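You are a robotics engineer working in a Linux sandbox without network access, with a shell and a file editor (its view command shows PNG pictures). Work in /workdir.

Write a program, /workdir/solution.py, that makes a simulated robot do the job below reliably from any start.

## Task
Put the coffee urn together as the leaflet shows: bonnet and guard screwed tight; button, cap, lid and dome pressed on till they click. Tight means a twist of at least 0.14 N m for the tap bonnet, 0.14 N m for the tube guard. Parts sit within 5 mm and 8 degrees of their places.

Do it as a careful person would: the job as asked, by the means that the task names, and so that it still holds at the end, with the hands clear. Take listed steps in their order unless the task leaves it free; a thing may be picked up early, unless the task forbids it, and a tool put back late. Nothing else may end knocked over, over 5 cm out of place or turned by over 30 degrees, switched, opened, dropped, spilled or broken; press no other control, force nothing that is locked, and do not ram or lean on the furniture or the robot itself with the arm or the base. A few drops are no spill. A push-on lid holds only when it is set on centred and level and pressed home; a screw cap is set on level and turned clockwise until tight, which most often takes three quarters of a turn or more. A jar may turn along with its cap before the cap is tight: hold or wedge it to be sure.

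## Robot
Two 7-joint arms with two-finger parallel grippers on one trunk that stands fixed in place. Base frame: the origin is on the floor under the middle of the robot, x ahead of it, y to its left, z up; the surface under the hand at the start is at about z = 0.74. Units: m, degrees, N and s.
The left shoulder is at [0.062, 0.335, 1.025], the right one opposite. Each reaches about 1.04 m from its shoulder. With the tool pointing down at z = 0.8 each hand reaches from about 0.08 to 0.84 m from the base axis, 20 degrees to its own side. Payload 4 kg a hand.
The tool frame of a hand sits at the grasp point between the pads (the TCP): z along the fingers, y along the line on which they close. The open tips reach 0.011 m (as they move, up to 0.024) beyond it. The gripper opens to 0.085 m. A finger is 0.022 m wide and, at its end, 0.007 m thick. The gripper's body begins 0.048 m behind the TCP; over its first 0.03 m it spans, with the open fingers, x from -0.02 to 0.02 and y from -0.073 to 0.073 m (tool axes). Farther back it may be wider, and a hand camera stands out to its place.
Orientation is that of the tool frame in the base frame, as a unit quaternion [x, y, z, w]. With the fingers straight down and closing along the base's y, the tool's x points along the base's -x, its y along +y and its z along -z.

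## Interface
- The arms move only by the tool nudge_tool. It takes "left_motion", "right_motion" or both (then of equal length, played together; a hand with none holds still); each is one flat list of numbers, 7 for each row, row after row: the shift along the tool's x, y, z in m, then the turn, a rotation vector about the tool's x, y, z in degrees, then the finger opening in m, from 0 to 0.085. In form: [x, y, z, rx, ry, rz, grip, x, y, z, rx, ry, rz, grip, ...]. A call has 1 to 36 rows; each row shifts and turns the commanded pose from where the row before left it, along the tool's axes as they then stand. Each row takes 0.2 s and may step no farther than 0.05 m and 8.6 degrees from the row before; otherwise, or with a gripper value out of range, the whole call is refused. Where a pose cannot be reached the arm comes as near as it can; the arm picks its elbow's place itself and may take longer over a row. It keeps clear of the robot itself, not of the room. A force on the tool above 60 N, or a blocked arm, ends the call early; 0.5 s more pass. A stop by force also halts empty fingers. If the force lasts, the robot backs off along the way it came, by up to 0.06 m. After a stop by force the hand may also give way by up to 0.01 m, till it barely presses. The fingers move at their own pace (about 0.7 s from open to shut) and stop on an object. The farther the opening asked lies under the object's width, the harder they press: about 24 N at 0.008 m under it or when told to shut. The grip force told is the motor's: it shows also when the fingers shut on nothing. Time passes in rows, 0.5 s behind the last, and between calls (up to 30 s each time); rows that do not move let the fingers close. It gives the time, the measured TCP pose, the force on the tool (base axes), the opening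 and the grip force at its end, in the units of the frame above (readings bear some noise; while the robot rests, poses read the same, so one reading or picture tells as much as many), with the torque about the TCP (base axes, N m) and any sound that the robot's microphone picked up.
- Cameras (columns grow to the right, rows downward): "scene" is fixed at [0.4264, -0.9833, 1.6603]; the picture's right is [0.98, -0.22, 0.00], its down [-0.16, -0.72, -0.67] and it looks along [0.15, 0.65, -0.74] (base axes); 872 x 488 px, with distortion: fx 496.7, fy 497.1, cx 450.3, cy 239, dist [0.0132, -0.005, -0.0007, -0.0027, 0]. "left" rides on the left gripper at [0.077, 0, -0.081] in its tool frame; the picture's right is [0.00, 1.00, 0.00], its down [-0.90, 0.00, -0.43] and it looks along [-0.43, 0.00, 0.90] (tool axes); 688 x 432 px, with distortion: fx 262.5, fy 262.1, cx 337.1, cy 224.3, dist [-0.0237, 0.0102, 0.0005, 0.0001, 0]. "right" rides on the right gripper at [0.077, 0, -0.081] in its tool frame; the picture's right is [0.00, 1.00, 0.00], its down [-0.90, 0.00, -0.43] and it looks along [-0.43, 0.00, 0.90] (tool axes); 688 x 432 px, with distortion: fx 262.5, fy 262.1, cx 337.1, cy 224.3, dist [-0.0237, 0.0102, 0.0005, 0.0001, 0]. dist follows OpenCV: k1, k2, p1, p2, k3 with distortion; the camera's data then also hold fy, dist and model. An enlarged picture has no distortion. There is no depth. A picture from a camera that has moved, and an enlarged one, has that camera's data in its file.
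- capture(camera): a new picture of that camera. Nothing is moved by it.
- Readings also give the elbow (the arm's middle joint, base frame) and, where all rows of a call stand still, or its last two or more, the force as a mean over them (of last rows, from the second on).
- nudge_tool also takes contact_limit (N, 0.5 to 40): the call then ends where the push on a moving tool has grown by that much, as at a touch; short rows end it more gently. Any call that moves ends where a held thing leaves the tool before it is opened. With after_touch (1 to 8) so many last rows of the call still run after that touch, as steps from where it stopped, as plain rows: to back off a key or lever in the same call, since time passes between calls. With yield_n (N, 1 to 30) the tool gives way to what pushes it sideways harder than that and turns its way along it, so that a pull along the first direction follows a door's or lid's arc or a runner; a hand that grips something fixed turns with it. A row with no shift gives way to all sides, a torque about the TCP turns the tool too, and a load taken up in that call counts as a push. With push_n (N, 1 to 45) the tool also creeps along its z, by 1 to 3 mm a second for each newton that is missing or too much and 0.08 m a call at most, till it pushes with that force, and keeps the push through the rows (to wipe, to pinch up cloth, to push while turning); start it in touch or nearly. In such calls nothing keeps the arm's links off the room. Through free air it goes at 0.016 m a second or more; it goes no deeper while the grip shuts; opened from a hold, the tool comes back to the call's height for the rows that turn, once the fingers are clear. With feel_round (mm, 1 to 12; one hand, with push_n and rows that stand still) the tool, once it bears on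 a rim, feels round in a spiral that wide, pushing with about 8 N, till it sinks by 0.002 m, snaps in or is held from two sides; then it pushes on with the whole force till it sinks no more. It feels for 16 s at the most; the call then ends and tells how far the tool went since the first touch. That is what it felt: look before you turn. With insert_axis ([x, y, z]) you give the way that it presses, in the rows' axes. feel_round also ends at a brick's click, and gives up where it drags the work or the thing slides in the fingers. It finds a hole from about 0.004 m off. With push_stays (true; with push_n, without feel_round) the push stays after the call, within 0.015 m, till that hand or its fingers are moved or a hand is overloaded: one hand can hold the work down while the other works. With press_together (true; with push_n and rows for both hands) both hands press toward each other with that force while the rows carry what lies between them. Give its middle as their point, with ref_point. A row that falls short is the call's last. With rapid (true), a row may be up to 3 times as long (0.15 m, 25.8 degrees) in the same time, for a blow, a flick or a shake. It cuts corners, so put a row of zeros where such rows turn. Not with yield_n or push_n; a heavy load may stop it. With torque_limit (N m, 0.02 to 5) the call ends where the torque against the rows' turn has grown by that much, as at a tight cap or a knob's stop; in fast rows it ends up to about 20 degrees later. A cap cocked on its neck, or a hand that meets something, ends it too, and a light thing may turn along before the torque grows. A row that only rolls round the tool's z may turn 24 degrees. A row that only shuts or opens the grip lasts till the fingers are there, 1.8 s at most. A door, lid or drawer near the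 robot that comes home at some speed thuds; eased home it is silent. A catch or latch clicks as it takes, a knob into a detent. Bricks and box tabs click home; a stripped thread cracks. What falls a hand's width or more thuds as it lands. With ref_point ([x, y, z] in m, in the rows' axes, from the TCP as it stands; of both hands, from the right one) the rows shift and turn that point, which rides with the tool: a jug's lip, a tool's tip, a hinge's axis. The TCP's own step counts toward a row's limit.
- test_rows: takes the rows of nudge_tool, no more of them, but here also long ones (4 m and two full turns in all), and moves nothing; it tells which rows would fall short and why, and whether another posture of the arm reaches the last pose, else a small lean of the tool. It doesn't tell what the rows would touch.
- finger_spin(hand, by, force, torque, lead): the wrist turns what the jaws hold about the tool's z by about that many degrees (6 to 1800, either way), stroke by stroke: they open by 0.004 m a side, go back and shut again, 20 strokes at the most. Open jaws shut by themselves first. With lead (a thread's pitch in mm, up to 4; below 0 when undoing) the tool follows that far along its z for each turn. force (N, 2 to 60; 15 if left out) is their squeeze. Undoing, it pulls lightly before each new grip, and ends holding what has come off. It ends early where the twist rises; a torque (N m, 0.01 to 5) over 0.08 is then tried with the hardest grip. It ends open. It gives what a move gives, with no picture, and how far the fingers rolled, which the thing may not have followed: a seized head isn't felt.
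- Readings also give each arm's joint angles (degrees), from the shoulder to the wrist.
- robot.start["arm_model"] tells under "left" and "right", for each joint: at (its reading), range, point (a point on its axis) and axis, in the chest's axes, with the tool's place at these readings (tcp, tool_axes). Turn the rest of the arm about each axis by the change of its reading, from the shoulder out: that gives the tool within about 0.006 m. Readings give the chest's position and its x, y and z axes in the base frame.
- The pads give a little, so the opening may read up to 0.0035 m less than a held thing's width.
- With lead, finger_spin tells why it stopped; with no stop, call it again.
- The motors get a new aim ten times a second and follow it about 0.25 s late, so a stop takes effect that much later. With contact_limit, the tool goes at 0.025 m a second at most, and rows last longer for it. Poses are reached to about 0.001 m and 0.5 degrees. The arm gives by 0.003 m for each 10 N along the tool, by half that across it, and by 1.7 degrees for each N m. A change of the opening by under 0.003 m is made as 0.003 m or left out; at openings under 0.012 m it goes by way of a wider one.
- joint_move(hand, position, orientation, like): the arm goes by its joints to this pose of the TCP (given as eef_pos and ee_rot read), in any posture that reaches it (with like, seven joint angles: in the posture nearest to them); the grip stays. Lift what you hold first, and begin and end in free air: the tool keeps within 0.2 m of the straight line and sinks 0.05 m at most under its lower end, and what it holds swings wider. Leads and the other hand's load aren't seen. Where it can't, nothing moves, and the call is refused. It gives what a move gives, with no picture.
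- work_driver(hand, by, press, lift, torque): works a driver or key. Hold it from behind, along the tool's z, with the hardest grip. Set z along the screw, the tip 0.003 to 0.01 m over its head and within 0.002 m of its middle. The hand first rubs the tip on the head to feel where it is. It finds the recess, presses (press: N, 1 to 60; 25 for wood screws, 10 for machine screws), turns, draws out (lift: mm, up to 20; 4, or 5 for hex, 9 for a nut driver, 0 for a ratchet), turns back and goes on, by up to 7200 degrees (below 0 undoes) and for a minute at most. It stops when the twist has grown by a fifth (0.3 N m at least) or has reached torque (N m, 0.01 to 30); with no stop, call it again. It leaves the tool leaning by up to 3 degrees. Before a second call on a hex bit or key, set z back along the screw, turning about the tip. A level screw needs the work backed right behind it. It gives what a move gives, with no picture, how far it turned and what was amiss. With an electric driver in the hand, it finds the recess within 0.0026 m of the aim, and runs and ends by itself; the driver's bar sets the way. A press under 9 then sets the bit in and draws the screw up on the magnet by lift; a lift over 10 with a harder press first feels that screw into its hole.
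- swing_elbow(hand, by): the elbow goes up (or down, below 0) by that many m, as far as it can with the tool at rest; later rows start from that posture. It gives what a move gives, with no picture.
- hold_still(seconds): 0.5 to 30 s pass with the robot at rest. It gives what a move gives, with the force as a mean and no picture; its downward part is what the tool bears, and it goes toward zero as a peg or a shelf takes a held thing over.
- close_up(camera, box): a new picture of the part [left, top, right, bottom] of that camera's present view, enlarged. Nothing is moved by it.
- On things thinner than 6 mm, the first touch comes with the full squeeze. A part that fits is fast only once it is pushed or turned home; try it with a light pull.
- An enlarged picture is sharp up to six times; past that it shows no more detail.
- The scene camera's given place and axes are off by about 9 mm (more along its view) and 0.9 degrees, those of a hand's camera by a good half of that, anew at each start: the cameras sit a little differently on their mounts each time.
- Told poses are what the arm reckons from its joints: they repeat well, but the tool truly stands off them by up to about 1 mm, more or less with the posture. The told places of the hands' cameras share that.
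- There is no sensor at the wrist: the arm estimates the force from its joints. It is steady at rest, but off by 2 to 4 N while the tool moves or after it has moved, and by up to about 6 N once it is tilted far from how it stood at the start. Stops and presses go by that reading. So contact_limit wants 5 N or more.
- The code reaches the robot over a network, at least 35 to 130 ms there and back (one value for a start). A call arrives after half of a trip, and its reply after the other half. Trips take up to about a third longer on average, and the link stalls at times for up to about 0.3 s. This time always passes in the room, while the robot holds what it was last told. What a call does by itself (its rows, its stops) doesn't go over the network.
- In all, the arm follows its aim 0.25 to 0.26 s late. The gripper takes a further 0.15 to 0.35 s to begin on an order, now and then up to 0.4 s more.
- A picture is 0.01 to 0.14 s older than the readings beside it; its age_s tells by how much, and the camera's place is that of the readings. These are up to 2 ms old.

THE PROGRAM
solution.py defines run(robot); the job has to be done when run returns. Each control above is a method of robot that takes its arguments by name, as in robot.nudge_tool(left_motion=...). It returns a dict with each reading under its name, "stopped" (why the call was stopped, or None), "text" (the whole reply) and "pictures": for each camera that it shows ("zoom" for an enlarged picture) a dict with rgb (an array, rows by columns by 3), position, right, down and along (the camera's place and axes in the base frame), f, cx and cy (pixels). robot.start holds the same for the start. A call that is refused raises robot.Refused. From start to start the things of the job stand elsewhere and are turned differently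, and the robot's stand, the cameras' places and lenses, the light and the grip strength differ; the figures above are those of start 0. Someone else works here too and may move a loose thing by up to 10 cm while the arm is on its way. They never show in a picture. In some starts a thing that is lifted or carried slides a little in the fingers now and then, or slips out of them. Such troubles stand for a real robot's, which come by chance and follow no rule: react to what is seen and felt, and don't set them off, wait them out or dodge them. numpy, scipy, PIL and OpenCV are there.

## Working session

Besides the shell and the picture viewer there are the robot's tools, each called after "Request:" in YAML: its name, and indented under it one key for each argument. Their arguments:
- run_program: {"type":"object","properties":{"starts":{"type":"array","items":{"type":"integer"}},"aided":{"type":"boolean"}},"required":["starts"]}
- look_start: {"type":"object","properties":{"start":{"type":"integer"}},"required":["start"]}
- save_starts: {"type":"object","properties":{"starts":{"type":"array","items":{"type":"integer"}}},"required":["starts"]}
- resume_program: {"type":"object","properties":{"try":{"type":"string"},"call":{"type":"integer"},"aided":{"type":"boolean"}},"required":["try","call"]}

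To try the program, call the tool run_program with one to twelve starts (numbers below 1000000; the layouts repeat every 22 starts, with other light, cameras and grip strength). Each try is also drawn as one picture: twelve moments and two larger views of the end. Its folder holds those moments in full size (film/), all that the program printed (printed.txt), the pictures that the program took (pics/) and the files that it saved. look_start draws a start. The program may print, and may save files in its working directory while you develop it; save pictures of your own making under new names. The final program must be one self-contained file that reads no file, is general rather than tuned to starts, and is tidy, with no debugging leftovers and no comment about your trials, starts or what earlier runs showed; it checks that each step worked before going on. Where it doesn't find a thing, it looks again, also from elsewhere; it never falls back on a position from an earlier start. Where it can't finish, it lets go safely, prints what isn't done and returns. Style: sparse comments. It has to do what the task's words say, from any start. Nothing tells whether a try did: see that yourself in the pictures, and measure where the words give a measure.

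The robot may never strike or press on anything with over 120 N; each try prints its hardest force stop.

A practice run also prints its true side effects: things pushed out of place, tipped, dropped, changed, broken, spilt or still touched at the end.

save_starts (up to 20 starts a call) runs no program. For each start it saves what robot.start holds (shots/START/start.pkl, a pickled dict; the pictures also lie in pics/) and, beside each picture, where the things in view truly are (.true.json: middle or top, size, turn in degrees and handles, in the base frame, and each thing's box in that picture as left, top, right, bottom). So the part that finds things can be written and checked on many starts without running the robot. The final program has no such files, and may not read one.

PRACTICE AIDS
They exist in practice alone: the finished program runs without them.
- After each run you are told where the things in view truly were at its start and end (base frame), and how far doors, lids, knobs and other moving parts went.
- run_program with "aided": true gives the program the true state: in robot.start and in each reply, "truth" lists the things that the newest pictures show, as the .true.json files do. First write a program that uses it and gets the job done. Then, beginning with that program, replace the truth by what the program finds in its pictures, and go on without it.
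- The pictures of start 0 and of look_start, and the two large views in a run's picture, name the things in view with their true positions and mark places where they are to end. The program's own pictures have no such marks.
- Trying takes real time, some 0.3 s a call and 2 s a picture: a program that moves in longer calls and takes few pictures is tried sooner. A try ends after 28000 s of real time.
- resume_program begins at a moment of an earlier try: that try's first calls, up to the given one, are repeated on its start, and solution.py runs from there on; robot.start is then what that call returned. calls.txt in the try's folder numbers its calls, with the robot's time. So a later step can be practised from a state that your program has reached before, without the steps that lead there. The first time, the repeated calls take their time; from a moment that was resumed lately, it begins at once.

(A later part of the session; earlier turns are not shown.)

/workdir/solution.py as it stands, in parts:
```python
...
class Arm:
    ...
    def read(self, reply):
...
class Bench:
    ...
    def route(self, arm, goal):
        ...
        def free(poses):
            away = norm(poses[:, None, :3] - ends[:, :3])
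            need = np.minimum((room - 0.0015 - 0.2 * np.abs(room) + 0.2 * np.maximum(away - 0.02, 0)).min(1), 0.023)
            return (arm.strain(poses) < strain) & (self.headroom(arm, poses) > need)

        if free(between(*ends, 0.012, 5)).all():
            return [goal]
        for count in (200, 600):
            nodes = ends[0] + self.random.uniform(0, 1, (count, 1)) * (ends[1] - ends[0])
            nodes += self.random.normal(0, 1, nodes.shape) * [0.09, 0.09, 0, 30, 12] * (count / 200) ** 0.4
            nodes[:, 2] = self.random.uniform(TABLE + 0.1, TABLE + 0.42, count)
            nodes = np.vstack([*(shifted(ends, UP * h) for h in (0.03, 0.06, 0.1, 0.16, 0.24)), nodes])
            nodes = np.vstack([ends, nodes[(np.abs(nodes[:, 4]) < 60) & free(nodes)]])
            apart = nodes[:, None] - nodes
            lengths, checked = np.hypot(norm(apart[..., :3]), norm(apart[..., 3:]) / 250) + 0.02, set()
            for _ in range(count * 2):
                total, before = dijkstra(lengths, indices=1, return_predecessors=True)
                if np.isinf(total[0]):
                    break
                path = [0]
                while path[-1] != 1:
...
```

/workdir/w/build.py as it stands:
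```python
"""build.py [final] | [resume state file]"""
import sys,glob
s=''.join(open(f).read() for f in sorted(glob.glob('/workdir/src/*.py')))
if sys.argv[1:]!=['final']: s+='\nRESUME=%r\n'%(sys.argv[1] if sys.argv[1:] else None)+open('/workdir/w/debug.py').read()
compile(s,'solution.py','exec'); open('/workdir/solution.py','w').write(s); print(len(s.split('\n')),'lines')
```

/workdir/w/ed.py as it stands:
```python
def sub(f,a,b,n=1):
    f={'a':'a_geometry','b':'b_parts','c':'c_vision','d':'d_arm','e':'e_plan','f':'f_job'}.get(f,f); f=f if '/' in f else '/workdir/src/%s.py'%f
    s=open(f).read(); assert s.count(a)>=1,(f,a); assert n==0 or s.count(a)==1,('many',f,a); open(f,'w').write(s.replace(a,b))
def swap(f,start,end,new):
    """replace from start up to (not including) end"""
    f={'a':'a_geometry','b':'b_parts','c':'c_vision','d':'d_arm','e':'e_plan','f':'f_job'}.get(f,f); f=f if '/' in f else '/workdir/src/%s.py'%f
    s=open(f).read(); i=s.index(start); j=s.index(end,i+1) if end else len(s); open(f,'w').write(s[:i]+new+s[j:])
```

```bash
cd /workdir && cat src/c_vision.py
```

```text
# ---------------------------------------------------------------- vision

# Centre and spread of log(R/G), log(B/G) and log(G), each relative to the table's.
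COLOURS = {
    'table': [(0, 0, -0.2), (0.05, 0.07, 0.9)],
    'steel': [(0.18, 0.14, 0.2), (0.055, 0.15, 0.9)],
    'black': [(0.16, 0.14, -1.7), (0.14, 0.22, 1.0)],
    'red': [(1.2, 0.05, -0.7), (0.55, 0.25, 1.2)],
    'orange': [(0.58, -0.8, -0.1), (0.09, 0.45, 0.8)],
    'gold': [(0.36, -1.1, -0.4), (0.1, 0.6, 1.3)],
    'wood': [(0.37, -0.22, -0.2), (0.08, 0.14, 0.8)],
    'blue': [(-0.03, 0.2, 0), (0.07, 0.08, 0.7)],
}
SHADE = {name: index for index, name in enumerate(COLOURS)}


def widened(values, cells):
    return cv2.dilate(np.float32(values), np.ones((2 * int(cells + 0.5) + 1,) * 2, np.uint8))


class View:
    """A picture from a hand's camera, or the prospect of one when rgb is None."""

    def __init__(self, arm, lens, position, axes, opening, rgb=None):
        self.arm, self.rgb, self.told = arm, rgb, (lens['position'], lens['axes'])
        self.f, self.middle, self.size = lens['f'], np.array([lens['cx'], lens['cy']]) - 0.5, lens['size']
        self.remount()
        self.open = np.zeros(self.size[::-1], np.uint8)
        self.open[4:-4, 4:-4] = 1
        margin = 1.2 * MM if arm.calibrated else 7 * MM
        for low, high in hand_boxes(opening)[:14]:
            self.cover(position + grid(*zip(low - margin, high + margin)) @ axes.T)

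    def remount(self):
        position, axes = self.told
        self.eye, self.axes = position + axes @ self.arm.mount[:3], axes @ turn(self.arm.mount[3:])

    def project(self, points):
        seen = (points - self.eye) @ self.axes
        return self.f * seen[..., :2] / np.maximum(seen[..., 2:], 0.005) + self.middle

    def cover(self, points):
        corners = np.int32(np.clip(self.project(points), -20000, 20000))
        cv2.fillConvexPoly(self.open, cv2.convexHull(corners), 0)

    def pixels(self, points):
        spots = np.clip(self.project(points) + 0.5, 0, np.array(self.size) - 1).astype(np.int32)
        return spots[..., 1], spots[..., 0]

    def scale(self, point):
        """Metres per pixel."""
        return max((point - self.eye) @ self.axes[:, 2], 0.03) / self.f

    @cached_property
    def shades(self):
        """For each of the colours, how well each pixel matches it."""
        light = np.log(cv2.GaussianBlur(self.rgb.astype(np.float32), (0, 0), 0.7) + 4)
        hue = np.dstack([light[..., 0] - light[..., 1], light[..., 2] - light[..., 1], light[..., 1]])
        green = (hue[..., 0] < -0.05) & (hue[..., 1] < -0.1) & (hue[..., 2] > 4)
        hue -= np.median(hue[green], 0) if green.mean() > 0.02 else np.float32([-0.14, -0.23, 5])
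        misfit = [np.maximum.reduce([np.abs(channel - m) / s for channel, m, s in zip(cv2.split(hue), *colour)])
                  for colour in COLOURS.values()]
        return np.exp(-2 * np.maximum(np.array(misfit) - 0.8, 0) ** 2).astype(np.float16)

    @cached_property
    def slopes(self):
        lab = cv2.cvtColor(self.rgb.astype(np.float32) / 255, cv2.COLOR_RGB2Lab) * np.float32([1, 1.5, 1.5])
        lab = cv2.GaussianBlur(lab, (0, 0), 0.9)
        return cv2.Sobel(lab, -1, 1, 0) / 8, cv2.Sobel(lab, -1, 0, 1) / 8

    @cached_property
    def grain(self):
        """The direction of edges, as doubled angles, whatever their strength."""
        x, y = self.slopes
        xx, xy, yy = (x * x).sum(2), (x * y).sum(2), (y * y).sum(2)
        return cv2.GaussianBlur(np.dstack([xx - yy, 2 * xy]) / (xx + yy + 2)[..., None], (0, 0), 1.3)

    def outline(self, things, others=(), spacing=5):
        """The visible edge points of things, their image normals, and the share that is visible."""
        step = spacing * self.scale(things[0].centre)
        points, tangents, own = [], [], 0
        for thing in things:
            p, t = thing.outline(self.eye, step)
            keep = np.ones(len(p), bool)
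            for other in things:
                if other is not thing:
                    keep &= ~other.hides(p + unit(self.eye - p) * MM, self.eye)
            points.append(p[keep])
            tangents.append(t[keep])
        points, tangents = np.vstack(points), np.vstack(tangents)
        keep = self.open[self.pixels(points)] > 0
        sight = unit(things[0].centre - self.eye)
        for other in others:
            if norm(np.cross(other.centre - self.eye, sight)) < other.extent + things[0].extent:
                keep &= ~other.hides(points + unit(self.eye - points) * MM, self.eye)
        points, tangents = points[keep], tangents[keep]
        along = unit(self.project(points + tangents * 1e-4) - self.project(points))
        return points, along[:, ::-1] * [1, -1], keep.mean()

    def edges(self, spots, normals, window):
        """The offset to the likeliest edge along each normal, in pixels, and its weight."""
        steps = np.arange(-window - 0.5, window + 0.6, 0.5)
        line = np.float32(spots[:, None] + normals[:, None] * steps[:, None])
        x, y = (cv2.remap(s, line, None, cv2.INTER_CUBIC, borderMode=cv2.BORDER_REPLICATE) for s in self.slopes)
        nx, ny = normals[:, None, :1], normals[:, None, 1:]
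        across, along = norm(x * nx + y * ny), norm(x * ny - y * nx)[:, 1:-1]
        before, peak, after = across[:, :-2], across[:, 1:-1], across[:, 2:]
        merit = (peak > before) * (peak >= after) * (peak > 2 * along) * (peak > 0.6) * peak / (peak + 3)
        best = np.arange(len(spots)), (merit * np.exp(-(steps[1:-1] / window) ** 2)).argmax(1)
        before, peak, after = before[best], peak[best], after[best]
        offset = steps[1:-1][best[1]] + 0.25 * (before - after) / np.minimum(before - 2 * peak + after, -1e-9)
        return np.where(merit[best] > 0, offset, 0), (merit[best] > 0) * peak / (peak + 1.5)

    def agreement(self, spots, normals):
        """For each placing of an outline, how well it lies on edges of the right direction."""
        nx, ny = normals.T
        grain = cv2.remap(self.grain, np.float32(spots), None, cv2.INTER_LINEAR)
        return np.float32((grain[..., 0] * (nx * nx - ny * ny) + grain[..., 1] * 2 * nx * ny).mean(1))

    def likely_shifts(self, points, normals, reach, count):
        """Image shifts, within reach, that lay an outline on the edges; and how well."""
        radius = max(2, int(reach / self.scale(points.mean(0))))
        steps = np.arange(-radius, radius + 1, 1 + radius // 35)
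        shifts, thin = grid(steps, steps), slice(None, None, 1 + len(points) // 200)
        score = self.agreement(self.project(points[thin]) + shifts[:, None], normals[thin])
        peaks = np.flatnonzero(score == widened(score.reshape(len(steps), -1), 2).ravel())
        return shifts[peaks[np.argsort(-score[peaks])[:count]]], score.max()

    def pull(self, points, normals):
        """How far each point's image moves along its normal per metre that the point moves."""
        seen = (points - self.eye) @ self.axes
        inward = -(normals * seen[:, :2]).sum(1) / seen[:, 2]
        return np.c_[normals, inward] @ self.axes.T * self.f / seen[:, 2:]


def robust_solve(slopes, offsets, weights, drift, tolerance):
    """A step, in units of each unknown's prior spread, that outliers do not sway."""
    step, w = np.zeros(len(drift)), weights
    for _ in range(6):
        step = np.linalg.solve(slopes.T @ (slopes * w[:, None]) + np.eye(len(drift)), slopes.T @ (offsets * w) - drift)
        w = weights / (1 + ((offsets - slopes @ step) / tolerance) ** 2)
    return step


def play(sideways, upward, spin=0.0):
    """The freedom of a thing that keeps its lean."""
    return np.diag([sideways, sideways, upward, 0, 0, spin])[[0, 1, 2, 5]]


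def fit(view, things, freedom, others=(), reach=0.0, pivot=None):
    """Copies of things, moved together onto the picture's edges, and the quality of that fit.

    Each row of freedom is a shift and a turn about the pivot, as large as its expected spread.
    """
    freedom, pivot = np.array(freedom, float), things[0].centre if pivot is None else pivot
    points, normals, _ = view.outline(things, others)
    if len(points) < 12:
        return things, 0.0
    size = view.scale(things[0].centre)
    tolerance = 0.5 + 0.15 * MM / size

    def moved(amount):
        motion = amount @ freedom
        return [thing.turned(pivot, motion[3:], motion[:3]) for thing in things]

    def slopes(p, n):
        pull = view.pull(p, n)
        return np.c_[pull, np.cross(p - pivot, pull)] @ freedom.T

    starts = [np.zeros(len(freedom))]
    for shift in view.likely_shifts(points, normals, reach, 3)[0] if reach else ():
        weights = np.full(len(points), 20 / len(points))
        starts.append(robust_solve(slopes(points, normals), normals @ shift, weights, starts[0], 10))
    best = things, 0.0
    for amount in starts:
        for window in (5, 4, 3, 2, 2):
            p, n, _ = view.outline(moved(amount), others)
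            if len(p) < max(12, len(points) / 3):
                break
            offsets, weights = view.edges(view.project(p), n, window)
            quality = (weights * np.exp(-(offsets / (1.5 * tolerance)) ** 2)).mean()
            weights = weights * 20 / len(p) / tolerance ** 2
            amount = amount + robust_solve(slopes(p, n), offsets, weights, amount, tolerance)
        else:
            if quality > best[1] + 0.01:
                best = moved(amount), quality
    return best


def support(view, thing, quality, others):
    """A fit's quality, weighed by how much of an outline it has to show for it."""
    return (quality - 0.2) * np.sqrt(len(view.outline([thing], others)[0]))


def best_fit(view, guesses, freedom, others, reach, pivot=None):
    """The best fit that any of the ten likeliest guesses at one thing leads to."""
    def promise(guess):
        points, normals, _ = view.outline([guess], others)
        return view.likely_shifts(points, normals, reach, 1)[1] if len(points) > 11 else -1

    fits = [fit(view, [guess], freedom, others, reach, pivot) for guess in sorted(guesses, key=promise)[-10:]]
    return max(((thing, quality) for (thing,), quality in fits), key=lambda result: support(view, *result, others))


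def calibrate(arms, views, things):
    """Adjusts the cameras' mounts and the things' places so that all views agree."""
    spread = np.r_[np.tile([4 * MM] * 3 + [0.008] * 3, len(arms)), [10 * MM] * 2 * len(things)]
    drift = np.zeros(len(spread))
    for window in (None, None, 3, 2.5, 2, 2):
        slopes, offsets, weights = [], [], []
        for view, (index, thing) in product(views, enumerate(things)):
            if not view.open[view.pixels(thing.centre)]:
                continue
            points, normals, share = view.outline([thing], spacing=3)
            if share < 0.7 or len(points) < 12:
                continue
            if window:
                offset, weight = view.edges(view.project(points), normals, window)
            else:
                reach = 0.005 if drift.any() else 0.013
                offset, weight = normals @ view.likely_shifts(points, normals, reach, 1)[0][0], np.ones(len(points))
            pull, slope = view.pull(points, normals), np.zeros((len(points), len(spread)))
            camera, own = 6 * arms.index(view.arm), 6 * len(arms) + 2 * index
            slope[:, camera:camera + 3] = -pull @ view.axes
            slope[:, camera + 3:camera + 6] = -np.cross(points - view.eye, pull) @ view.axes
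            slope[:, own:own + 2] = pull[:, :2]
            slopes.append(slope * spread)
            offsets.append(offset)
            weights.append(weight * 12 / len(points))
        if not slopes:
            raise Setback('the parts are not to be seen')
        step = robust_solve(np.vstack(slopes), np.concatenate(offsets), np.concatenate(weights), drift,
                            0.6 if window else 1.5)
        drift += step
        change = step * spread
        for arm, motion in zip(arms, change[:6 * len(arms)].reshape(-1, 6)):
            arm.mount, arm.calibrated = arm.mount + motion, True
        for thing, motion in zip(things, change[6 * len(arms):].reshape(-1, 2)):
            thing.base = thing.base + np.r_[motion, 0]
        for view in views:
            view.remount()


def colour_match(views, points, colour):
    """The mean match to a colour of each set of points, over the views that show them."""
    total, count = 0, 3.0
    for view in views:
        rows, columns = view.pixels(points)
        shown = view.open[rows, columns]
        total = total + (view.shades[SHADE[colour], rows, columns] * shown).sum(-1, dtype=np.float32)
        count = count + shown.sum(-1)
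    return total / count


def likeness(view, shape, axis, bases):
    """How much the picture looks like the shape, alone on the table, at each base; and if it is in view."""
    axes = axes_along(axis)
    toward = unit(view.eye - bases - axis * shape.height / 2)
    points, normals = (v @ axes.T for v in shape.surface(90))
    facing = toward @ normals.T
    weight = np.maximum(facing, 0)
    if shape.colour == 'steel':
        weight *= np.where(2 * facing * normals[:, 2] > toward[:, 2:], 1, 0.15)  # else it mirrors the table
    rows, columns = view.pixels(bases[:, None] + points)
    shown = weight * view.open[rows, columns]
    inside = (shown * view.shades[SHADE[shape.colour], rows, columns]).sum(1) / (shown.sum(1) + 1e-6)
    visible = shown.sum(1) > 0.7 * weight.sum(1)
    points, normals = (v @ axes.T for v in shape.halo(2 * MM + 1.5 * view.scale(bases.mean(0))))
    rows, columns = view.pixels(bases[:, None] + points)
    shown = np.exp(-(toward @ normals.T / 0.25) ** 2) * view.open[rows, columns]
    around = np.maximum(view.shades[0, rows, columns], 0.4 * (1 - view.shades[SHADE[shape.colour], rows, columns]))
    return inside * ((shown * around).sum(1) / (shown.sum(1) + 1e-6)) ** 2, visible


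def edge_match(views, thing, slack, reach=0.0):
    """How well a thing's outline meets the edges in views that agree within slack, and its best place within reach."""
    step = 1.2 * MM + reach / 25
    steps = np.arange(-int((reach + slack) / step), int((reach + slack) / step) + 1) * step
    shifts, loose, exact, count = grid(steps, steps, [0]), 0, 0, 0.5
    for view in views:
        if view.open[view.pixels(thing.centre)] or thing.shape is BODY:
            points, normals, share = view.outline([thing], spacing=3)
            if share > (0.2 if thing.shape is BODY else 0.6) and len(points) > 11:
                thin = slice(None, None, 1 + len(points) // 150)
                score = view.agreement(view.project(points[thin] + shifts[:, None]), normals[thin])
                loose += np.maximum(widened(score.reshape(len(steps), -1), slack / step).ravel(), 0)
                exact, count = exact + score, count + 1
    if count < 1:
        return 0.0, thing
    best = np.argmax((loose + 0.4 * exact) * (norm(shifts) <= reach))
    return loose[best] / count, Thing(thing.shape, thing.base + shifts[best], thing.axis)


def scan(views, part, area, slack, known):
    """The best guesses at where a part stands or lies in an area, as (score, thing)."""
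    shape, leans = part.shape, part.likely_leans
    step = np.clip(shape.radius / 5, 3 * MM, 6 * MM)
    xs, ys = np.arange(area[0], area[1], step), np.arange(area[2], area[3], step)
    cells = grid(xs, ys, [TABLE])
    anchor = shape.surface(60)[0][:, 2].mean()

    def spread(values, by):
        return widened(values.reshape(len(xs), -1), by / step).ravel()

    vacant = np.all([thing.distance(cells + UP * 6 * MM) > shape.radius / 2 for thing in known], 0)
    guesses = []
    for lean in leans:
        centres = cells + UP * (shape.rest(lean) + anchor * np.cos(np.radians(lean)))
        trust = 0.5 ** sum(norm((cells - place)[:, :2]) < 0.04 for place in part.missed_at[1:][-4:])
        if lean == 0 and not part.stands:
            holder = cells[:, None] + heading(np.arange(0, 360, 90.0)) * 0.016 + UP * HOLDER.height
            centres, trust = centres + UP * 0.005, trust * (0.5 + 3 * colour_match(views, holder, 'wood'))
        hint = spread(colour_match(views, centres[:, None], shape.colour), slack + shape.radius / 2) * vacant
        seeds = np.argsort(-hint)[:min(4000, (hint > 0.08).sum())]
        for yaw in range(0, 360, 15 if shape.height > 0.04 else 30) if 0 < lean < 180 else (0,):
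            axis = leaning(yaw, lean)
            bases, total, count = centres - axis * anchor, 0, np.full(len(cells), 0.7)
            for view in views:
                some = seeds[view.open[view.pixels(centres[seeds])] > 0]
                if len(some):
                    score, shown = np.zeros(len(cells)), np.zeros(len(cells), bool)
                    score[some], shown[some] = likeness(view, shape, axis, bases[some])
                    total = total + (0.7 * spread(score * shown, slack) + 0.3 * score) * shown
                    count += shown
            score = total / count * trust
            for _ in range(4 if 0 < lean < 180 else 12):
                best = score.argmax()
                guesses.append((score[best], Thing(shape, bases[best], axis)))
                score[norm(cells - cells[best]) < shape.radius + 0.015] = 0
    guesses = sorted(guesses, key=lambda guess: -guess[0])[:8 + 8 * len(leans)]
    reach = 0.6 * shape.radius
    guesses = [(score, *edge_match(views, thing, slack, reach)) for score, thing in guesses if score > 0.05]
    return sorted(((score * match, thing) for score, match, thing in guesses), key=lambda guess: -guess[0])


def find_table(views):
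    """The table's top as (near, far, right, left)."""
    xs, ys = np.arange(0.2, 1.3, 0.005), np.arange(-1.1, 0.9, 0.005)
    cells = np.c_[grid(xs, ys), np.full(len(xs) * len(ys), TABLE)]
    green = np.uint8(colour_match(views, cells[:, None], 'table') > 0.2).reshape(len(xs), -1)
    _, labels, sizes, _ = cv2.connectedComponentsWithStats(cv2.morphologyEx(green, cv2.MORPH_OPEN, np.ones((7, 7))))
    if len(sizes) < 2:
        raise Setback('the table is not in view')
    top = cells[labels.ravel() == 1 + sizes[1:, cv2.CC_STAT_AREA].argmax()]
    return np.percentile(top[:, :2], [0.5, 99.5], axis=0).T.ravel()


def find_urn(views, area, inside):
    """The urn's foot, from its black base, the colour inside it and its rim."""
    feet = grid(np.arange(area[0] + 0.06, area[1] - 0.06, 0.005), np.arange(area[2], area[3], 0.005), [TABLE])
    ring = heading(np.arange(0, 360, 15.0))
    dark = (colour_match(views, feet[:, None] + ring[::3] * 0.065 + UP * 0.02, 'black')
            * colour_match(views, feet[:, None] + ring[::3] * 0.055 + UP * 0.205, inside))
    keep = np.argsort(-dark)[:3000]
    feet, score, count = feet[keep], 0, 20.0
    for view in views:
        rim = feet[:, None] + ring * 0.07 + UP * 0.205
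        along = unit(view.project(rim + np.cross(UP, ring) * 1e-4) - view.project(rim))
        rows, columns = view.pixels(rim)
        grain, shown = cv2.GaussianBlur(view.grain, (0, 0), 4)[rows, columns], view.open[rows, columns]
        match = grain[..., 0] * (along[..., 1] ** 2 - along[..., 0] ** 2) - grain[..., 1] * 2 * along.prod(-1)
        score, count = score + (match * shown).sum(1), count + shown.sum(1)
    score = score / count * np.sqrt(dark[keep])
    if score.max() < 0.08:
        raise Setback('the urn is not to be seen')
    return edge_match(views, Thing(BODY, feet[score.argmax()]), 0.004, 0.025)[1].base


def tap_bearing(views, foot, tops):
    """The bearing of the tap, from the handles, the pipe and the topmost thing at each site on the pipe."""
    yaws = np.arange(0.0, 360)
    ahead, side = heading(yaws)[:, None], heading(yaws + 90)[:, None]
    pad = grid([-0.013, 0, 0.013], [-0.097, -0.085, 0.085, 0.097])
    score = colour_match(views, foot + ahead * pad[:, :1] + side * pad[:, 1:] + UP * 0.168, 'black')
    score += colour_match(views, foot + ahead * np.linspace(0.13, 0.18, 8)[:, None] + UP * 0.087, 'steel')
    for site, top in tops.items():
        ring = heading(np.arange(0, 360, 60.0)) * 0.005 + UP * (top.base[2] - TABLE + top.shape.height - 0.006)
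        score += colour_match(views, foot + ahead * SITES[site] + ring, top.shape.colour)

    def edges(out):
        things = [Thing(top.shape, foot + out * SITES[site] + UP * (top.base[2] - TABLE)) for site, top in tops.items()]
        things.append(Thing(PIPE, foot + out * 0.07 + UP * 0.087, out))
        return sum(edge_match(views, thing, 0.009)[0] for thing in things)

    return yaws[(score * np.repeat([edges(out) for out in heading(yaws[::4] + 1.5)], 4)).argmax()]


def find_leaflet(views, area):
    """The leaflet, from the notch that its foot makes in what the views show of the table."""
    xs, ys, reach = np.arange(*area[:2], 0.004), np.arange(*area[2:], 0.004), np.arange(-62, 63) * 0.004
    cells, best = grid(xs, ys, [TABLE]), (0.5, None)
    bare = np.max([(view.shades[SHADE['table']] * view.open)[view.pixels(cells)] for view in views], 0)
    for yaw in range(-40, 41, 2):
        ahead, side, _ = (grid(reach, reach, [0]) @ turn(UP * np.radians(yaw))).T
        outside = np.maximum(0.004 - ahead, np.abs(side) - Leaflet.WIDTH / 2)
        kernel = (np.sign(outside) * (np.abs(outside) < 0.02) * (ahead < 0.06)).reshape(len(reach), -1)
        score = cv2.filter2D(np.float32(bare).reshape(len(xs), -1), -1, kernel / (kernel > 0).sum(),
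                             borderType=cv2.BORDER_CONSTANT).ravel() * (cells[:, 0] < area[1] - 0.15)
        if score.max() > best[0]:
            best = score.max(), Leaflet(cells[score.argmax()], yaw)
    if best[1] is None:
        raise Setback('the leaflet is not to be seen')
    return best[1]
```

```bash
cd /workdir && sed -n 60,125p runs/035_start79/log.txt | cut -c1-200; echo ------; sed -n 55,100p runs/035_start78/log.txt | cut -c1-200; cat w/debug.py
```

```text
54 t97 > pick plunger
54 t97 > plan plunger
54 t97 < plan right [35.2  0. ] None [25.4  0. ] cpu0.2
55 t100     . r  7  [497.8  -8.5  82.6] [-4.8 25.2] F [ 0.  -2.6 -1. ] Tz0.18 T7+0.03 w20.0  q47,38,1 
56 t102     . r  7  [508.8 -19.4  98.5] [35.2 -0.2] F [ 0.5 -0.1 -0.4] Tz-0.06 T7-0.06 w20.0  q15,49,-35 
57 t103     . r swing  b0.04703073520469235 [508.7 -19.   98.4] [35.1 -0.1] F [ 0.4 -1.  -0.2] Tz-0.04 T7-0.04 w20.0  q27,44,-13 right hand out of reach, approached as far as the arm can: row 1
57 t103 > locate right plunger
58 t103   fit fits/005_plunger_locate q0.12 shift [12.6 -5.1 -0. ] turn 0.0
58 t103   fit fits/006_plunger_locate q0.72 shift [-3.3  2.8  0.3] turn 1.3
58 t103 < locate err [-0.1  0.1  0. ] tilt 90.0/90 cpu1.9
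58 t103 > plan plunger
58 t103 < plan right [135. -30.] [510. -20.   0.] [-69.9  60. ] cpu1.1
59 t108     . r  5  [502.3 -12.1  88.6] [ 68.2 -10. ] F [ 0.9 -0.9 -1.3] Tz-0.14 T7-0.10 w20.0  q29,51,-18 
60 t110     . r  5  [494.5  -4.4  78.7] [101.7 -20. ] F [ 0.4 -1.7 -1.2] Tz-0.01 T7+0.05 w20.0  q36,54,-20 
61 t111     . r  5  [487.4   2.3  68.3] [134.9 -29.8] F [ 1.  -2.4 -1.2] Tz0.02 T7+0.05 w20.0  q43,51,-19 
61 t111 > locate right plunger
62 t111   fit fits/007_plunger_locate q0.16 shift [-14.2  -1.4  -0.3] turn 0.0
62 t111   fit fits/008_plunger_locate q0.66 shift [-0.4 -0.2  0.3] turn 1.4
62 t111 < locate err [-0.5 -0.1  0. ] tilt 90.0/90 cpu1.7
63 t114     . r  1  [486.8   1.6  68.4] [134.7 -29.8] F [ 0.2 -1.7 -0.9] Tz0.03 T7+0.04 w20.0   
64 t116     . r  9 c6 [487.    1.8  28.8] [134.7 -29.7] F [ 1.6 -2.2 -1. ] Tz0.04 T7+0.06 w20.0   
65 t118     . r  1  [487.    1.8  29. ] [134.6 -30.3] F [ 0.9 -0.9 -1.4] Tz0.05 T7+0.07 w6.8   
66 t119     . r  4  [486.7   1.8  69.6] [134.6 -30.2] F [ 0.7 -1.  -2.4] Tz-0.05 T7-0.00 w6.8 b48.6  
66 t119 > set_down right  
67 t121     . r  6  [495.5  -9.8 108.2] [ 95.5 -16.3] F [ 1.3 -0.7 -3. ] Tz0.09 T7+0.14 w6.8 b75.4 q33,50,-21 
68 t123     . r  6  [504.5 -21.8 147.8] [55.6 -2.1] F [ 1.4 -0.9 -0.6] Tz-0.03 T7-0.02 w6.8 b105.0 q25,42,-18 
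69 t125     . r  6  [513.4 -34.2 186.4] [16.7 11.6] F [ 1.2  0.  -0.9] Tz-0.09 T7-0.07 w6.8 b136.4 q30,30,-7 
70 t127     . r  6  [524.2 -47.6 144.6] [-13.7  35.4] F [ 1.7 -1.7 -2.5] Tz0.11 T7+0.05 w6.8 b89.1 q70,36,33 
71 t129     . r  6  [535.3 -62.3 103.7] [-44.   59.8] F [-0.1 -2.2 -2.3] Tz0.32 T7+0.13 w6.8 b52.3 q85,66,49 
72 t131     . r swing  b0.08512807585757719 [535.2 -61.8 103.8] [-43.9  59.5] F [ 0.3 -3.2 -2.7] Tz0.52 T7+0.29 w6.8 b52.3 q65,57,13 right hand out of reach, approached as far as the arm can: row 1
73 t133     . r  4  [502.1   0.5  87.4] [-70.3  59.7] F [ 0.4 -1.  -3.1] Tz0.08 T7+0.21 w6.8 b35.9  
73 t133 > measure_load right
74 t133   fit fits/009_plunger_measure_load q0.55 shift [ 1.1 -0.1  0.2] turn 0.7
74 t133   fit fits/010_plunger_measure_load q0.73 shift [ 1.2 -1.1 -0.1] turn 0.9
74 t133 < measure_load err [ 0.4 -0.4 -2.2] tilt 0.8/1 cpu0.4
75 t134     . r  2  [501.1   1.6  83.4] [-70.2  60.4] F [ 1.9 -2.2 -3.2] Tz0.01 T7+0.22 w6.8 b30.1  
76 t136     . r  5 c6 [501.1   1.6  59.3] [-70.2  60.4] F [ 0.3  0.3 -3.1] Tz0.14 T7+0.27 w6.8 b6.0  
77 t138     . r  11 c6 [500.7   1.6  50.9] [-70.2  60.4] F [ 0.8 -1.8 -2.8] Tz0.30 T7+0.40 w6.8 b-2.4  stopped in row 10 (right hand): the force on the tool changed by as much as was asked; the comman
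78 t139     . r  1  [500.7   1.5  52. ] [-70.2  60.4] F [ 0.8 -2.2 -4.2] Tz0.30 T7+0.37 w6.8 b-1.3  
78 t139 > let_go right
79 t141     . r  1  [500.7   1.5  52.1] [-70.2  60.4] F [ 0.8 -2.2 -4.1] Tz0.30 T7+0.36 w16.7 b-1.2  
80 t142     . r  4  [500.5   1.7  92.3] [-70.1  60.2] F [ 0.8 -2.  -4. ] Tz0.15 T7+0.25 w16.7   
80 t142 > pick plunger
80 t142 > plan plunger
80 t142 < plan right [35.2  0. ] None [25.4  0. ] cpu0.1
80 t142 PRINT Trying again: the right hand finds no free way.
80 t142 > pick plunger
80 t142 > plan plunger
80 t142 < plan right [35.2  0. ] None [25.4  0. ] cpu0.1
80 t142 PRINT Trying again: the right hand finds no free way.
80 t142 > pick plunger
80 t142 > plan plunger
80 t142 < plan right [20.2  0. ] None [25.4  0. ] cpu0.2
81 t149     . r  3  [528.2 -98.4 107. ] [-84.9  59.2] F [ 0.5 -2.3 -3.4] Tz-0.02 T7+0.02 w20.0   
82 t151     . r  6  [520.7 -72.4 103.8] [-50.   39.5] F [ 0.6 -0.8 -1. ] Tz0.03 T7+0.11 w20.0  q54,47,6 
83 t153     . r  6  [515.7 -46.5 102.1] [-15.1  19.7] F [ 2.2 -2.1 -0.5] Tz-0.04 T7-0.04 w20.0  q33,38,-11 
84 t155     . r  6  [508.4 -20.4  98.2] [20. -0.] F [ 1.7 -2.5  0.7] Tz-0.04 T7-0.04 w20.0  q15,48,-34 
85 t156     . r swing  b0.04484833573053891 [508.2 -19.5  98.5] [19.9  0.1] F [ 0.5  1.5 -0.1] Tz0.15 T7+0.15 w20.0  q25,44,-15 right hand out of reach, approached as far as the arm can: row 1
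85 t156 > locate right plunger
86 t156   fit fits/011_plunger_locate q0.71 shift [-1.2  0.8  0.2] turn 0.0
86 t156   fit fits/012_plunger_locate q0.24 shift [-14.3   5.    0.2] turn 4.5
86 t156 < locate err [0. 1. 0.] tilt 0.0/0 cpu1.7
87 t159     . r  1  [507.2 -18.9  98.3] [19.9  0.1] F [ 1.   1.  -0.7] Tz0.16 T7+0.16 w20.0   
88 t160     . r  2  [507.1 -19.1  98.8] [19.9  0.1] F [ 0.7 -1.1 -0.1] Tz0.06 T7+0.06 w20.0   
89 t161     . r  2  [508.3 -19.1  98.1] [19.9  0.1] F [ 0.7 -1.8 -0.8] Tz-0.09 T7-0.09 w20.0   
90 t164     . r  10 c6 [508.4 -19.9  53.1] [19.9 -0. ] F [ 0.4 -0.9 -1.4] Tz-0.02 T7-0.02 w20.0   
------
54 t99     . r  1  [472.3 -12.8  21.6] [-45.2  60. ] F [ 1.9 -1.4 -2.7] Tz-0.35 T7-0.18 w6.7 b16.9  
54 t99 > let_go right
55 t100    TRUTH moved tap plunger [495. -35.  17.] -135.0 90 -> [492. -31.   8.] -134.0 90
55 t100     . r  1  [472.  -12.3  21.6] [-45.1  60.5] F [ 1.2 -2.  -2.4] Tz-0.13 T7-0.23 w16.6 b17.4  
56 t101     . r  4  [472.3 -12.4  61.7] [-45.1  60.4] F [ 1.9 -0.8 -2.5] Tz-0.31 T7-0.28 w16.6   
56 t101 PRINT FLIPPED plunger 90 90
56 t101 > install plunger
56 t101 > pick plunger
56 t101 > plan plunger
56 t101 < plan right [34.7  0. ] None [37.3  0. ] cpu0.3
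57 t104     . r  6  [459.7 -29.7  88.1] [-14.8  37.6] F [ 2.6 -0.7 -1. ] Tz-0.16 T7-0.24 w19.8  q65,39,10 
58 t106     . r  6  [446.1 -46.3 115. ] [15.8 15.1] F [ 0.9  0.2 -1.4] Tz-0.05 T7-0.06 w19.8  q14,34,-37 
59 t108     . r swing  b0.03932259567779382 [447.3 -47.1 114.3] [15.7 14.9] F [ 1.2  0.3 -2. ] Tz-0.17 T7-0.26 w19.8  q26,30,-19 right hand out of reach, approached as far as the arm can: row 1
60 t109     . r  4  [493.4 -36.2  98.6] [34.9 -0.3] F [ 0.   0.1 -0.5] Tz-0.23 T7-0.23 w19.8   
61 t111     . r swing  b0.03972207154269734 [493.9 -35.4  98.4] [34.8 -0.1] F [ 0.8  0.5 -2.5] Tz-0.01 T7-0.01 w19.8  q24,42,-15 right hand out of reach, approached as far as the arm can: row 1
61 t111 > locate right plunger
62 t111   fit fits/005_plunger_locate q0.15 shift [14.2 -1.9 -0.1] turn 0.0
62 t111   fit fits/006_plunger_locate q0.76 shift [-1.6  6.2  0.1] turn 2.3
62 t111 < locate err [0.8 1.4 0. ] tilt 90.0/90 cpu1.7
62 t111 > plan plunger
62 t111 < plan right [136.3 -30. ] [495. -35.   0.] [-70.3  60. ] cpu1.2
63 t115     . r  6  [487.  -28.4  88.4] [ 68.8 -10.2] F [ 1.1 -0.2 -1.3] Tz-0.22 T7-0.18 w19.8  q27,49,-21 
64 t117     . r  6  [480.  -19.7  78.9] [102.5 -20.1] F [ 3.9 -1.7 -2.5] Tz-0.50 T7-0.33 w19.8  q34,52,-22 
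65 t119     . r  6  [472.9 -11.5  69.1] [136.4 -30.2] F [ 1.4  1.2 -2.6] Tz-0.37 T7-0.27 w19.8  q41,50,-21 
65 t119 > locate right plunger
66 t119   fit fits/007_plunger_locate q0.14 shift [-8.8 16.6 -0.5] turn 0.0
66 t119   fit fits/008_plunger_locate q0.65 shift [-1.3  0.2 -0.3] turn 2.3
66 t119 < locate err [-0.5  1.6  0. ] tilt 90.0/90 cpu1.8
67 t122     . r  1  [471.5 -11.5  69.3] [136.3 -30.1] F [ 1.2  0.7 -2.3] Tz-0.41 T7-0.35 w19.8   
68 t123     . r  2  [473.1 -11.5  67.7] [136.3 -30.1] F [ 1.6  1.3 -1.7] Tz-0.31 T7-0.18 w19.8   
69 t124     . r  2  [472.3 -10.9  69.3] [136.3 -30.1] F [ 1.3 -0.1 -1.5] Tz-0.31 T7-0.30 w19.8   
70 t126     . r  9 c6 [472.6 -11.   29.8] [136.3 -30.2] F [ 2.5 -0.5 -1.4] Tz-0.22 T7-0.12 w19.8   
71 t128     . r  1  [472.8 -10.9  30. ] [136.3 -30.2] F [ 2.5 -0.3 -1.3] Tz-0.22 T7-0.12 w6.7   
72 t129     . r  4  [472.1 -10.9  69.9] [136.2 -30.1] F [ 2.4 -1.3 -1.8] Tz-0.20 T7-0.16 w6.7 b47.8  
72 t129 > set_down right  
72 t129 PRINT Trying again: the right hand finds no free way.
72 t129 > insert right plunger 
73 t133     . r  5  [479.4 -89.8 142.9] [131.3  -2.4] F [ 1.3  0.8 -1.9] Tz-0.30 T7-0.30 w6.7 b99.5 q7,39,-39 
74 t135     . r swing  b0.04473162771695892 [479.6 -90.2 142.4] [131.3  -2.6] F [ 1.8  0.1 -1.6] Tz-0.29 T7-0.29 w6.7 b99.1 q20,34,-16 right hand out of reach, approached as far as the arm can: row 1
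75 t136     . r  5  [ 486.4 -169.6  215.4] [126.2  25.5] F [-2.2 -0.2 -2.1] Tz-0.40 T7-0.21 w6.7 b160.6 q-10,36,-27 
76 t138     . r  5  [ 566.1 -242.   169.7] [121.2  59.9] F [-2.2  0.9 -1.3] Tz-0.44 T7+0.26 w6.7 b118.4 q-23,68,-30 
77 t140     . r swing  b0.04427152163639668 [ 565.5 -242.7  169.4] [121.3  59.8] F [-2.1  0.6 -2.9] Tz-0.18 T7+0.38 w6.7 b118.1 q-13,64,-3 right hand out of reach, approached as far as the arm can: ro
77 t140 > measure_load right
78 t140   fit fits/009_plunger_measure_load q0.64 shift [0.4 0.5 0.2] turn 0.3
78 t140   fit fits/010_plunger_measure_load q0.65 shift [0.4 0.5 0.2] turn 0.3
78 t140 < measure_load err [1.5 0.6 1.3] tilt 0.2/1 cpu0.4


# ================================================================ practice hooks
import pickle as _pk, time as _time, os as _os, traceback as _tb, resource as _res, json as _json
np.set_printoptions(precision=1, suppress=True, linewidth=200)
_NAMES={'plunger':'tap plunger','bonnet':'tap bonnet','button':'tap button','sight tube':'sight tube','guard':'tube guard','cap':'guard cap','stem':'pump stem','sleeve':'spacer sleeve','basket':'coffee basket','spreader':'spreader plate','lid':'urn lid','dome':'lid dome'}
_S=dict(n=0,truth={},job=None,clock=0,pic=0,part=None,ctx='')
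_logf=open('log.txt','w',buffering=1)
def _log(*a): print('%d t%.0f'%(_S['n'],_S['clock']),*a,file=_logf)
_print=print
def print(*a,**k):
    _print(*a,**k)
    if 'file' not in k: _log('PRINT',*a)
def _mm(v): return (np.array(v)-[0,0,TABLE])*1000
_call=Arm.call
class _Robot:
    def __init__(s,robot): s.robot,s.start,s.Refused=robot,robot.start,robot.Refused
    def __getattr__(s,name):
        def f(**kw):
            _S['n']+=1
            try: r=getattr(s.robot,name)(**kw)
            except s.Refused as e: _log('REFUSED',name,str(e)[:200]); raise
            _S['clock']=r.get('clock',_S['clock'])
            for t in r.get('truth') or []:
                o=_S['truth'].get(t['name']); _S['truth'][t['name']]=t
                if o and (norm(np.array(o['centre'])-t['centre'])>0.004 or abs(o['tilt']-t['tilt'])>3) and not(_S['part'] and _NAMES[_S['part'].name]==t['name'] and _S['part'].base is None): _log('   TRUTH moved',t['name'],_mm(o['centre']),o['yaw'],o['tilt'],'->',_mm(t['centre']),t['yaw'],t['tilt'])
            return r
        return f
def _c(self,control,**kw):
    r=_call(self,control,**kw)
    notes=[l for l in r['text'].split('\n') if l.strip() and not l.startswith(('left_','right_','chest','clock')) and 'joints allow' not in l and control not in('capture','close_up') and 'truth' not in l[:8]]
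    m=kw.get(self.side+'_motion'); o={k:v for k,v in kw.items() if not k.endswith('_motion') and k not in('box','camera','hand')}
    if control not in('capture','close_up'):
        _log('    .',self.side[0],control[:5].replace('nudge',''),len(m)//7 if m else '',''.join(k[0]+str(v) for k,v in o.items()),_mm(self.position),self.pose[3:],'F',self.force,'Tz%.2f'%self.torque[2],'T7%+.2f'%(-self.torque@self.axes[:,2]),'w%.1f'%(self.width*1000),('b%.1f'%((self.carried().base[2]-TABLE)*1000) if self.load else ''),('q%d,%d,%d'%tuple(self.joints[:3]) if (m and len(m)>28 and not o) or control!='nudge_tool' else ''),' | '.join(notes)[:260])
    return r
Arm.call=_c
def _true(name):
    t=_S['truth'].get(_NAMES[name]); return t
def _err(thing,name):
    t=_true(name)
    return 'no truth' if not t else 'err %s tilt %.1f/%s'%((thing.centre-t['centre'])*1000,thing.lean,t['tilt'])
def _uerr(job):
    u=_S['truth'].get('urn body')
    if not u: return ''
    c=np.array(u['centre'])-0.053*heading(u['yaw']-90.); return 'urn err %s %.1f'%((job.foot-c)[:2]*1000,wrap(job.yaw-u['yaw']+90))
_fit=fit
_os.makedirs('fits',exist_ok=True)
def fit(view,things,freedom,others=(),reach=0.0,pivot=None,*a,**k):
    out=_fit(view,things,freedom,others,reach,pivot,*a,**k)
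    return out if _S.get('quiet') else _rec(view,things,freedom,others,reach,pivot,out)
_fr=best_fit
def best_fit(view,guesses,freedom,others,reach,pivot=None):
    _S['quiet']=1; r=_fr(view,guesses,freedom,others,reach,pivot); _S['quiet']=0
    _rec(view,[min(guesses,key=lambda g:norm(g.base-r[0].base)+0.02*norm(g.axis-r[0].axis))],freedom,others,reach,pivot,([r[0]],r[1])); return r
def _rec(view,things,freedom,others,reach,pivot,out):
    _S['pic']+=1
    name='fits/%03d_%s_%s'%(_S['pic'],_S['part'].name.split()[-1] if _S['part'] else '',_S['ctx'])
    _log('  fit',name,'q%.2f'%out[1],'shift',(out[0][0].centre-things[0].centre)*1000,'turn %.1f'%np.degrees(np.arccos(np.clip(out[0][0].axis@things[0].axis,-1,1))))
    im=cv2.cvtColor(view.rgb,4).copy()
    for q in view.project(view.outline(out[0],others,7)[0]): cv2.circle(im,tuple(np.int32(np.clip(q,-999,9999)*16)),16,(255,0,255),-1,16,4)
    cv2.putText(im,name[5:]+' %.2f'%out[1],(4,22),0,0.8,(0,255,255),2); cv2.imwrite(name+'.jpg',im)
    key=lambda t:(t.shape.profile,t.shape.colour,t.base,t.axis)
    _pk.dump(dict(png=cv2.imencode('.png',view.rgb)[1],told=view.told,f=view.f,middle=view.middle,mount=view.arm.mount,p=view.arm.position,R=view.arm.axes,w=view.arm.width,things=[key(t) for t in things],others=[key(t) for t in others],freedom=freedom,reach=reach,pivot=pivot,out=[key(t) for t in out[0]],q=out[1],truth=dict(_S['truth'])),open(name+'.pkl','wb'))
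    return out
def _wrap(name,after=None):
    f=getattr(Job,name)
    def g(self,*a,**k):
        _S['job']=self; old=_S['ctx']; _S['ctx']=name
        if name=='install': _S['part']=a[0]
        _log('>',name,*[getattr(x,'name',getattr(x,'side',x if isinstance(x,str) else '')) for x in a]); t0=_time.process_time()
        try:
            r=f(self,*a,**k)
            if after: _log('<',name,after(self,r,*a),'cpu%.1f'%(_time.process_time()-t0))
            return r
        finally: _S['ctx']=old
    setattr(Job,name,g)
def _state(j):
    d=dict(area=j.area,foot=j.foot,yaw=j.yaw,leaflet=(j.leaflet.foot,bearing(j.leaflet.axes[:,0])),holder=j.holder and j.holder.base,mounts=[a.mount for a in j.arms],parts=[(p.base,p.axis,p.fitted,p.fallen,p.missed_at) for p in j.parts])
    _pk.dump(d,open('state_%d.pkl'%_S['n'],'wb')); return 'STATE %d'%_S['n']
def _sv(j,r): return _state(j)+' '+_uerr(j)+' area %s '%(j.area*1000)+' '.join('%s:%s'%(p.name[:4],'-' if p.base is None or not _true(p.name) else '%.0f'%(1000*norm(p.centre-_true(p.name)['centre']))) for p in j.parts)+' mounts %s'%[np.r_[a.mount[:3]*1000,np.degrees(a.mount[3:])] for a in j.arms]
_G={}; _scan=scan
def scan(*a,**k):
    g=_scan(*a,**k); _G[a[1].name]=g; return g
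def _margins(j):
    s=''
    for p in j.parts:
        t=_true(p.name)
        if not t or p.name not in _G: continue
        tc=np.array(t['centre']); g=_G[p.name]
        good=max([x[0] for x in g if norm(x[1].centre-tc)<0.03]+[0]); bad,b=max([(x[0],x[1].centre) for x in g if norm(x[1].centre-tc)>=0.03]+[(0,tc)],key=lambda x:x[0]); e=999 if p.base is None else norm(p.centre-tc)*1000
        n=min(_S['truth'].values(),key=lambda t:norm((np.array(t['centre'])-b)[:2]))
        if good<0.1 or good<2*bad or e>6: s+=' %s %.0f/%.0f(%s %.0f) e%.0f|'%(p.name[:5],100*good,100*bad,n['name'].split()[-1],1000*norm((np.array(n['centre'])-b)[:2]),e)
    l=_S['truth'].get('leaflet')
    if l: s+=' leaf %s'%np.round((j.leaflet.centre-l['centre'])[:2]*1000)
    return s
def _sv2(j,r): _log('MARGIN',_uerr(j),_margins(j)); return _sv(j,r)
_wrap('survey',_sv2); _wrap('install',lambda j,r,p:_state(j))
_wrap('locate',lambda j,r,arm,p:_err(p,p.name)); _wrap('sight',lambda j,r,*a:_uerr(j)); _wrap('measure_load',lambda j,r,arm,*a:_err(arm.carried(),arm.part.name))
_wrap('plan',lambda j,r,p:'%s %s %s %s'%(r[0].side,r[1][3:],r[2] and _mm(r[2].base),r[3][3:]))
_wrap('search',lambda j,r,p:_err(p,p.name)); _wrap('inspect',lambda j,r,arm,p,*h:r and _err(r,p.name))
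_ph=Arm.photograph
def _photo(self,things=(),*a):
    v=_ph(self,things,*a)
    if not len(things): _S.setdefault('wide',[]).append(dict(side=self.side,png=cv2.imencode('.png',v.rgb)[1],told=v.told,f=v.f,middle=v.middle,p=self.position,R=self.axes,w=self.width,mount=self.mount,n=_S['n'],ctx=_S['ctx'])); _pk.dump((_S['wide'],_S['truth'] if _S['ctx']=='survey' else _S.get('truth0'),_S['truth']),open('wide.pkl','wb'))
    if _S['ctx']=='survey': _S['truth0']=dict(_S['truth'])
    return v
Arm.photograph=_photo
for _n in('make_room','haul_urn','insert','tighten','set_down','let_go','pick'): _wrap(_n)
_run=run
def run(robot):
    if RESUME:
        def survey(j):
            d=_pk.load(open(RESUME,'rb')); j.area=d['area']; j.leaflet=Leaflet(*d['leaflet']); j.holder=None if d['holder'] is None else Thing(HOLDER,d['holder'])
            for a,m in zip(j.arms,d['mounts']): a.mount,a.calibrated,a.opening=m,True,min(0.085,float(a.width))
            for p,s in zip(j.parts,d['parts']): p.base,p.axis,p.fitted,p.fallen,p.missed_at=s
            j.set_urn(d['foot'],d['yaw']); j.untangled=1; done=[p for p in j.parts if p.fitted]; inst=j.install
            j.install=lambda p: setattr(p,'done',True) if any(p is q for q in done) else inst(p)
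        Job.survey=survey
    try: _run(_Robot(robot))
    except BaseException: _log(_tb.format_exc()); raise
    finally: _print('calls %d, robot time %.0f, cpu %.0f, mem %.0f MB'%(_S['n'],_S['clock'],_time.process_time(),_res.getrusage(0).ru_maxrss/1024))
```

```bash
cd /workdir && python3 - <<'E'
exec(open('/workdir/w/ed.py').read())
sub('e',"nodes[(np.abs(nodes[:, 4]) < 60) & free(nodes)]","nodes[(np.abs(nodes[:, 4]) < 65) & free(nodes)]")
E
python3 w/build.py; ls runs | tail -3; awk 'length>120{print FILENAME": "FNR}' src/*.py; python3 -m pyflakes solution.py 2>&1 | head
```

```text
1824 lines
035_start77
035_start78
035_start79
python3.13: No module named pyflakes
```

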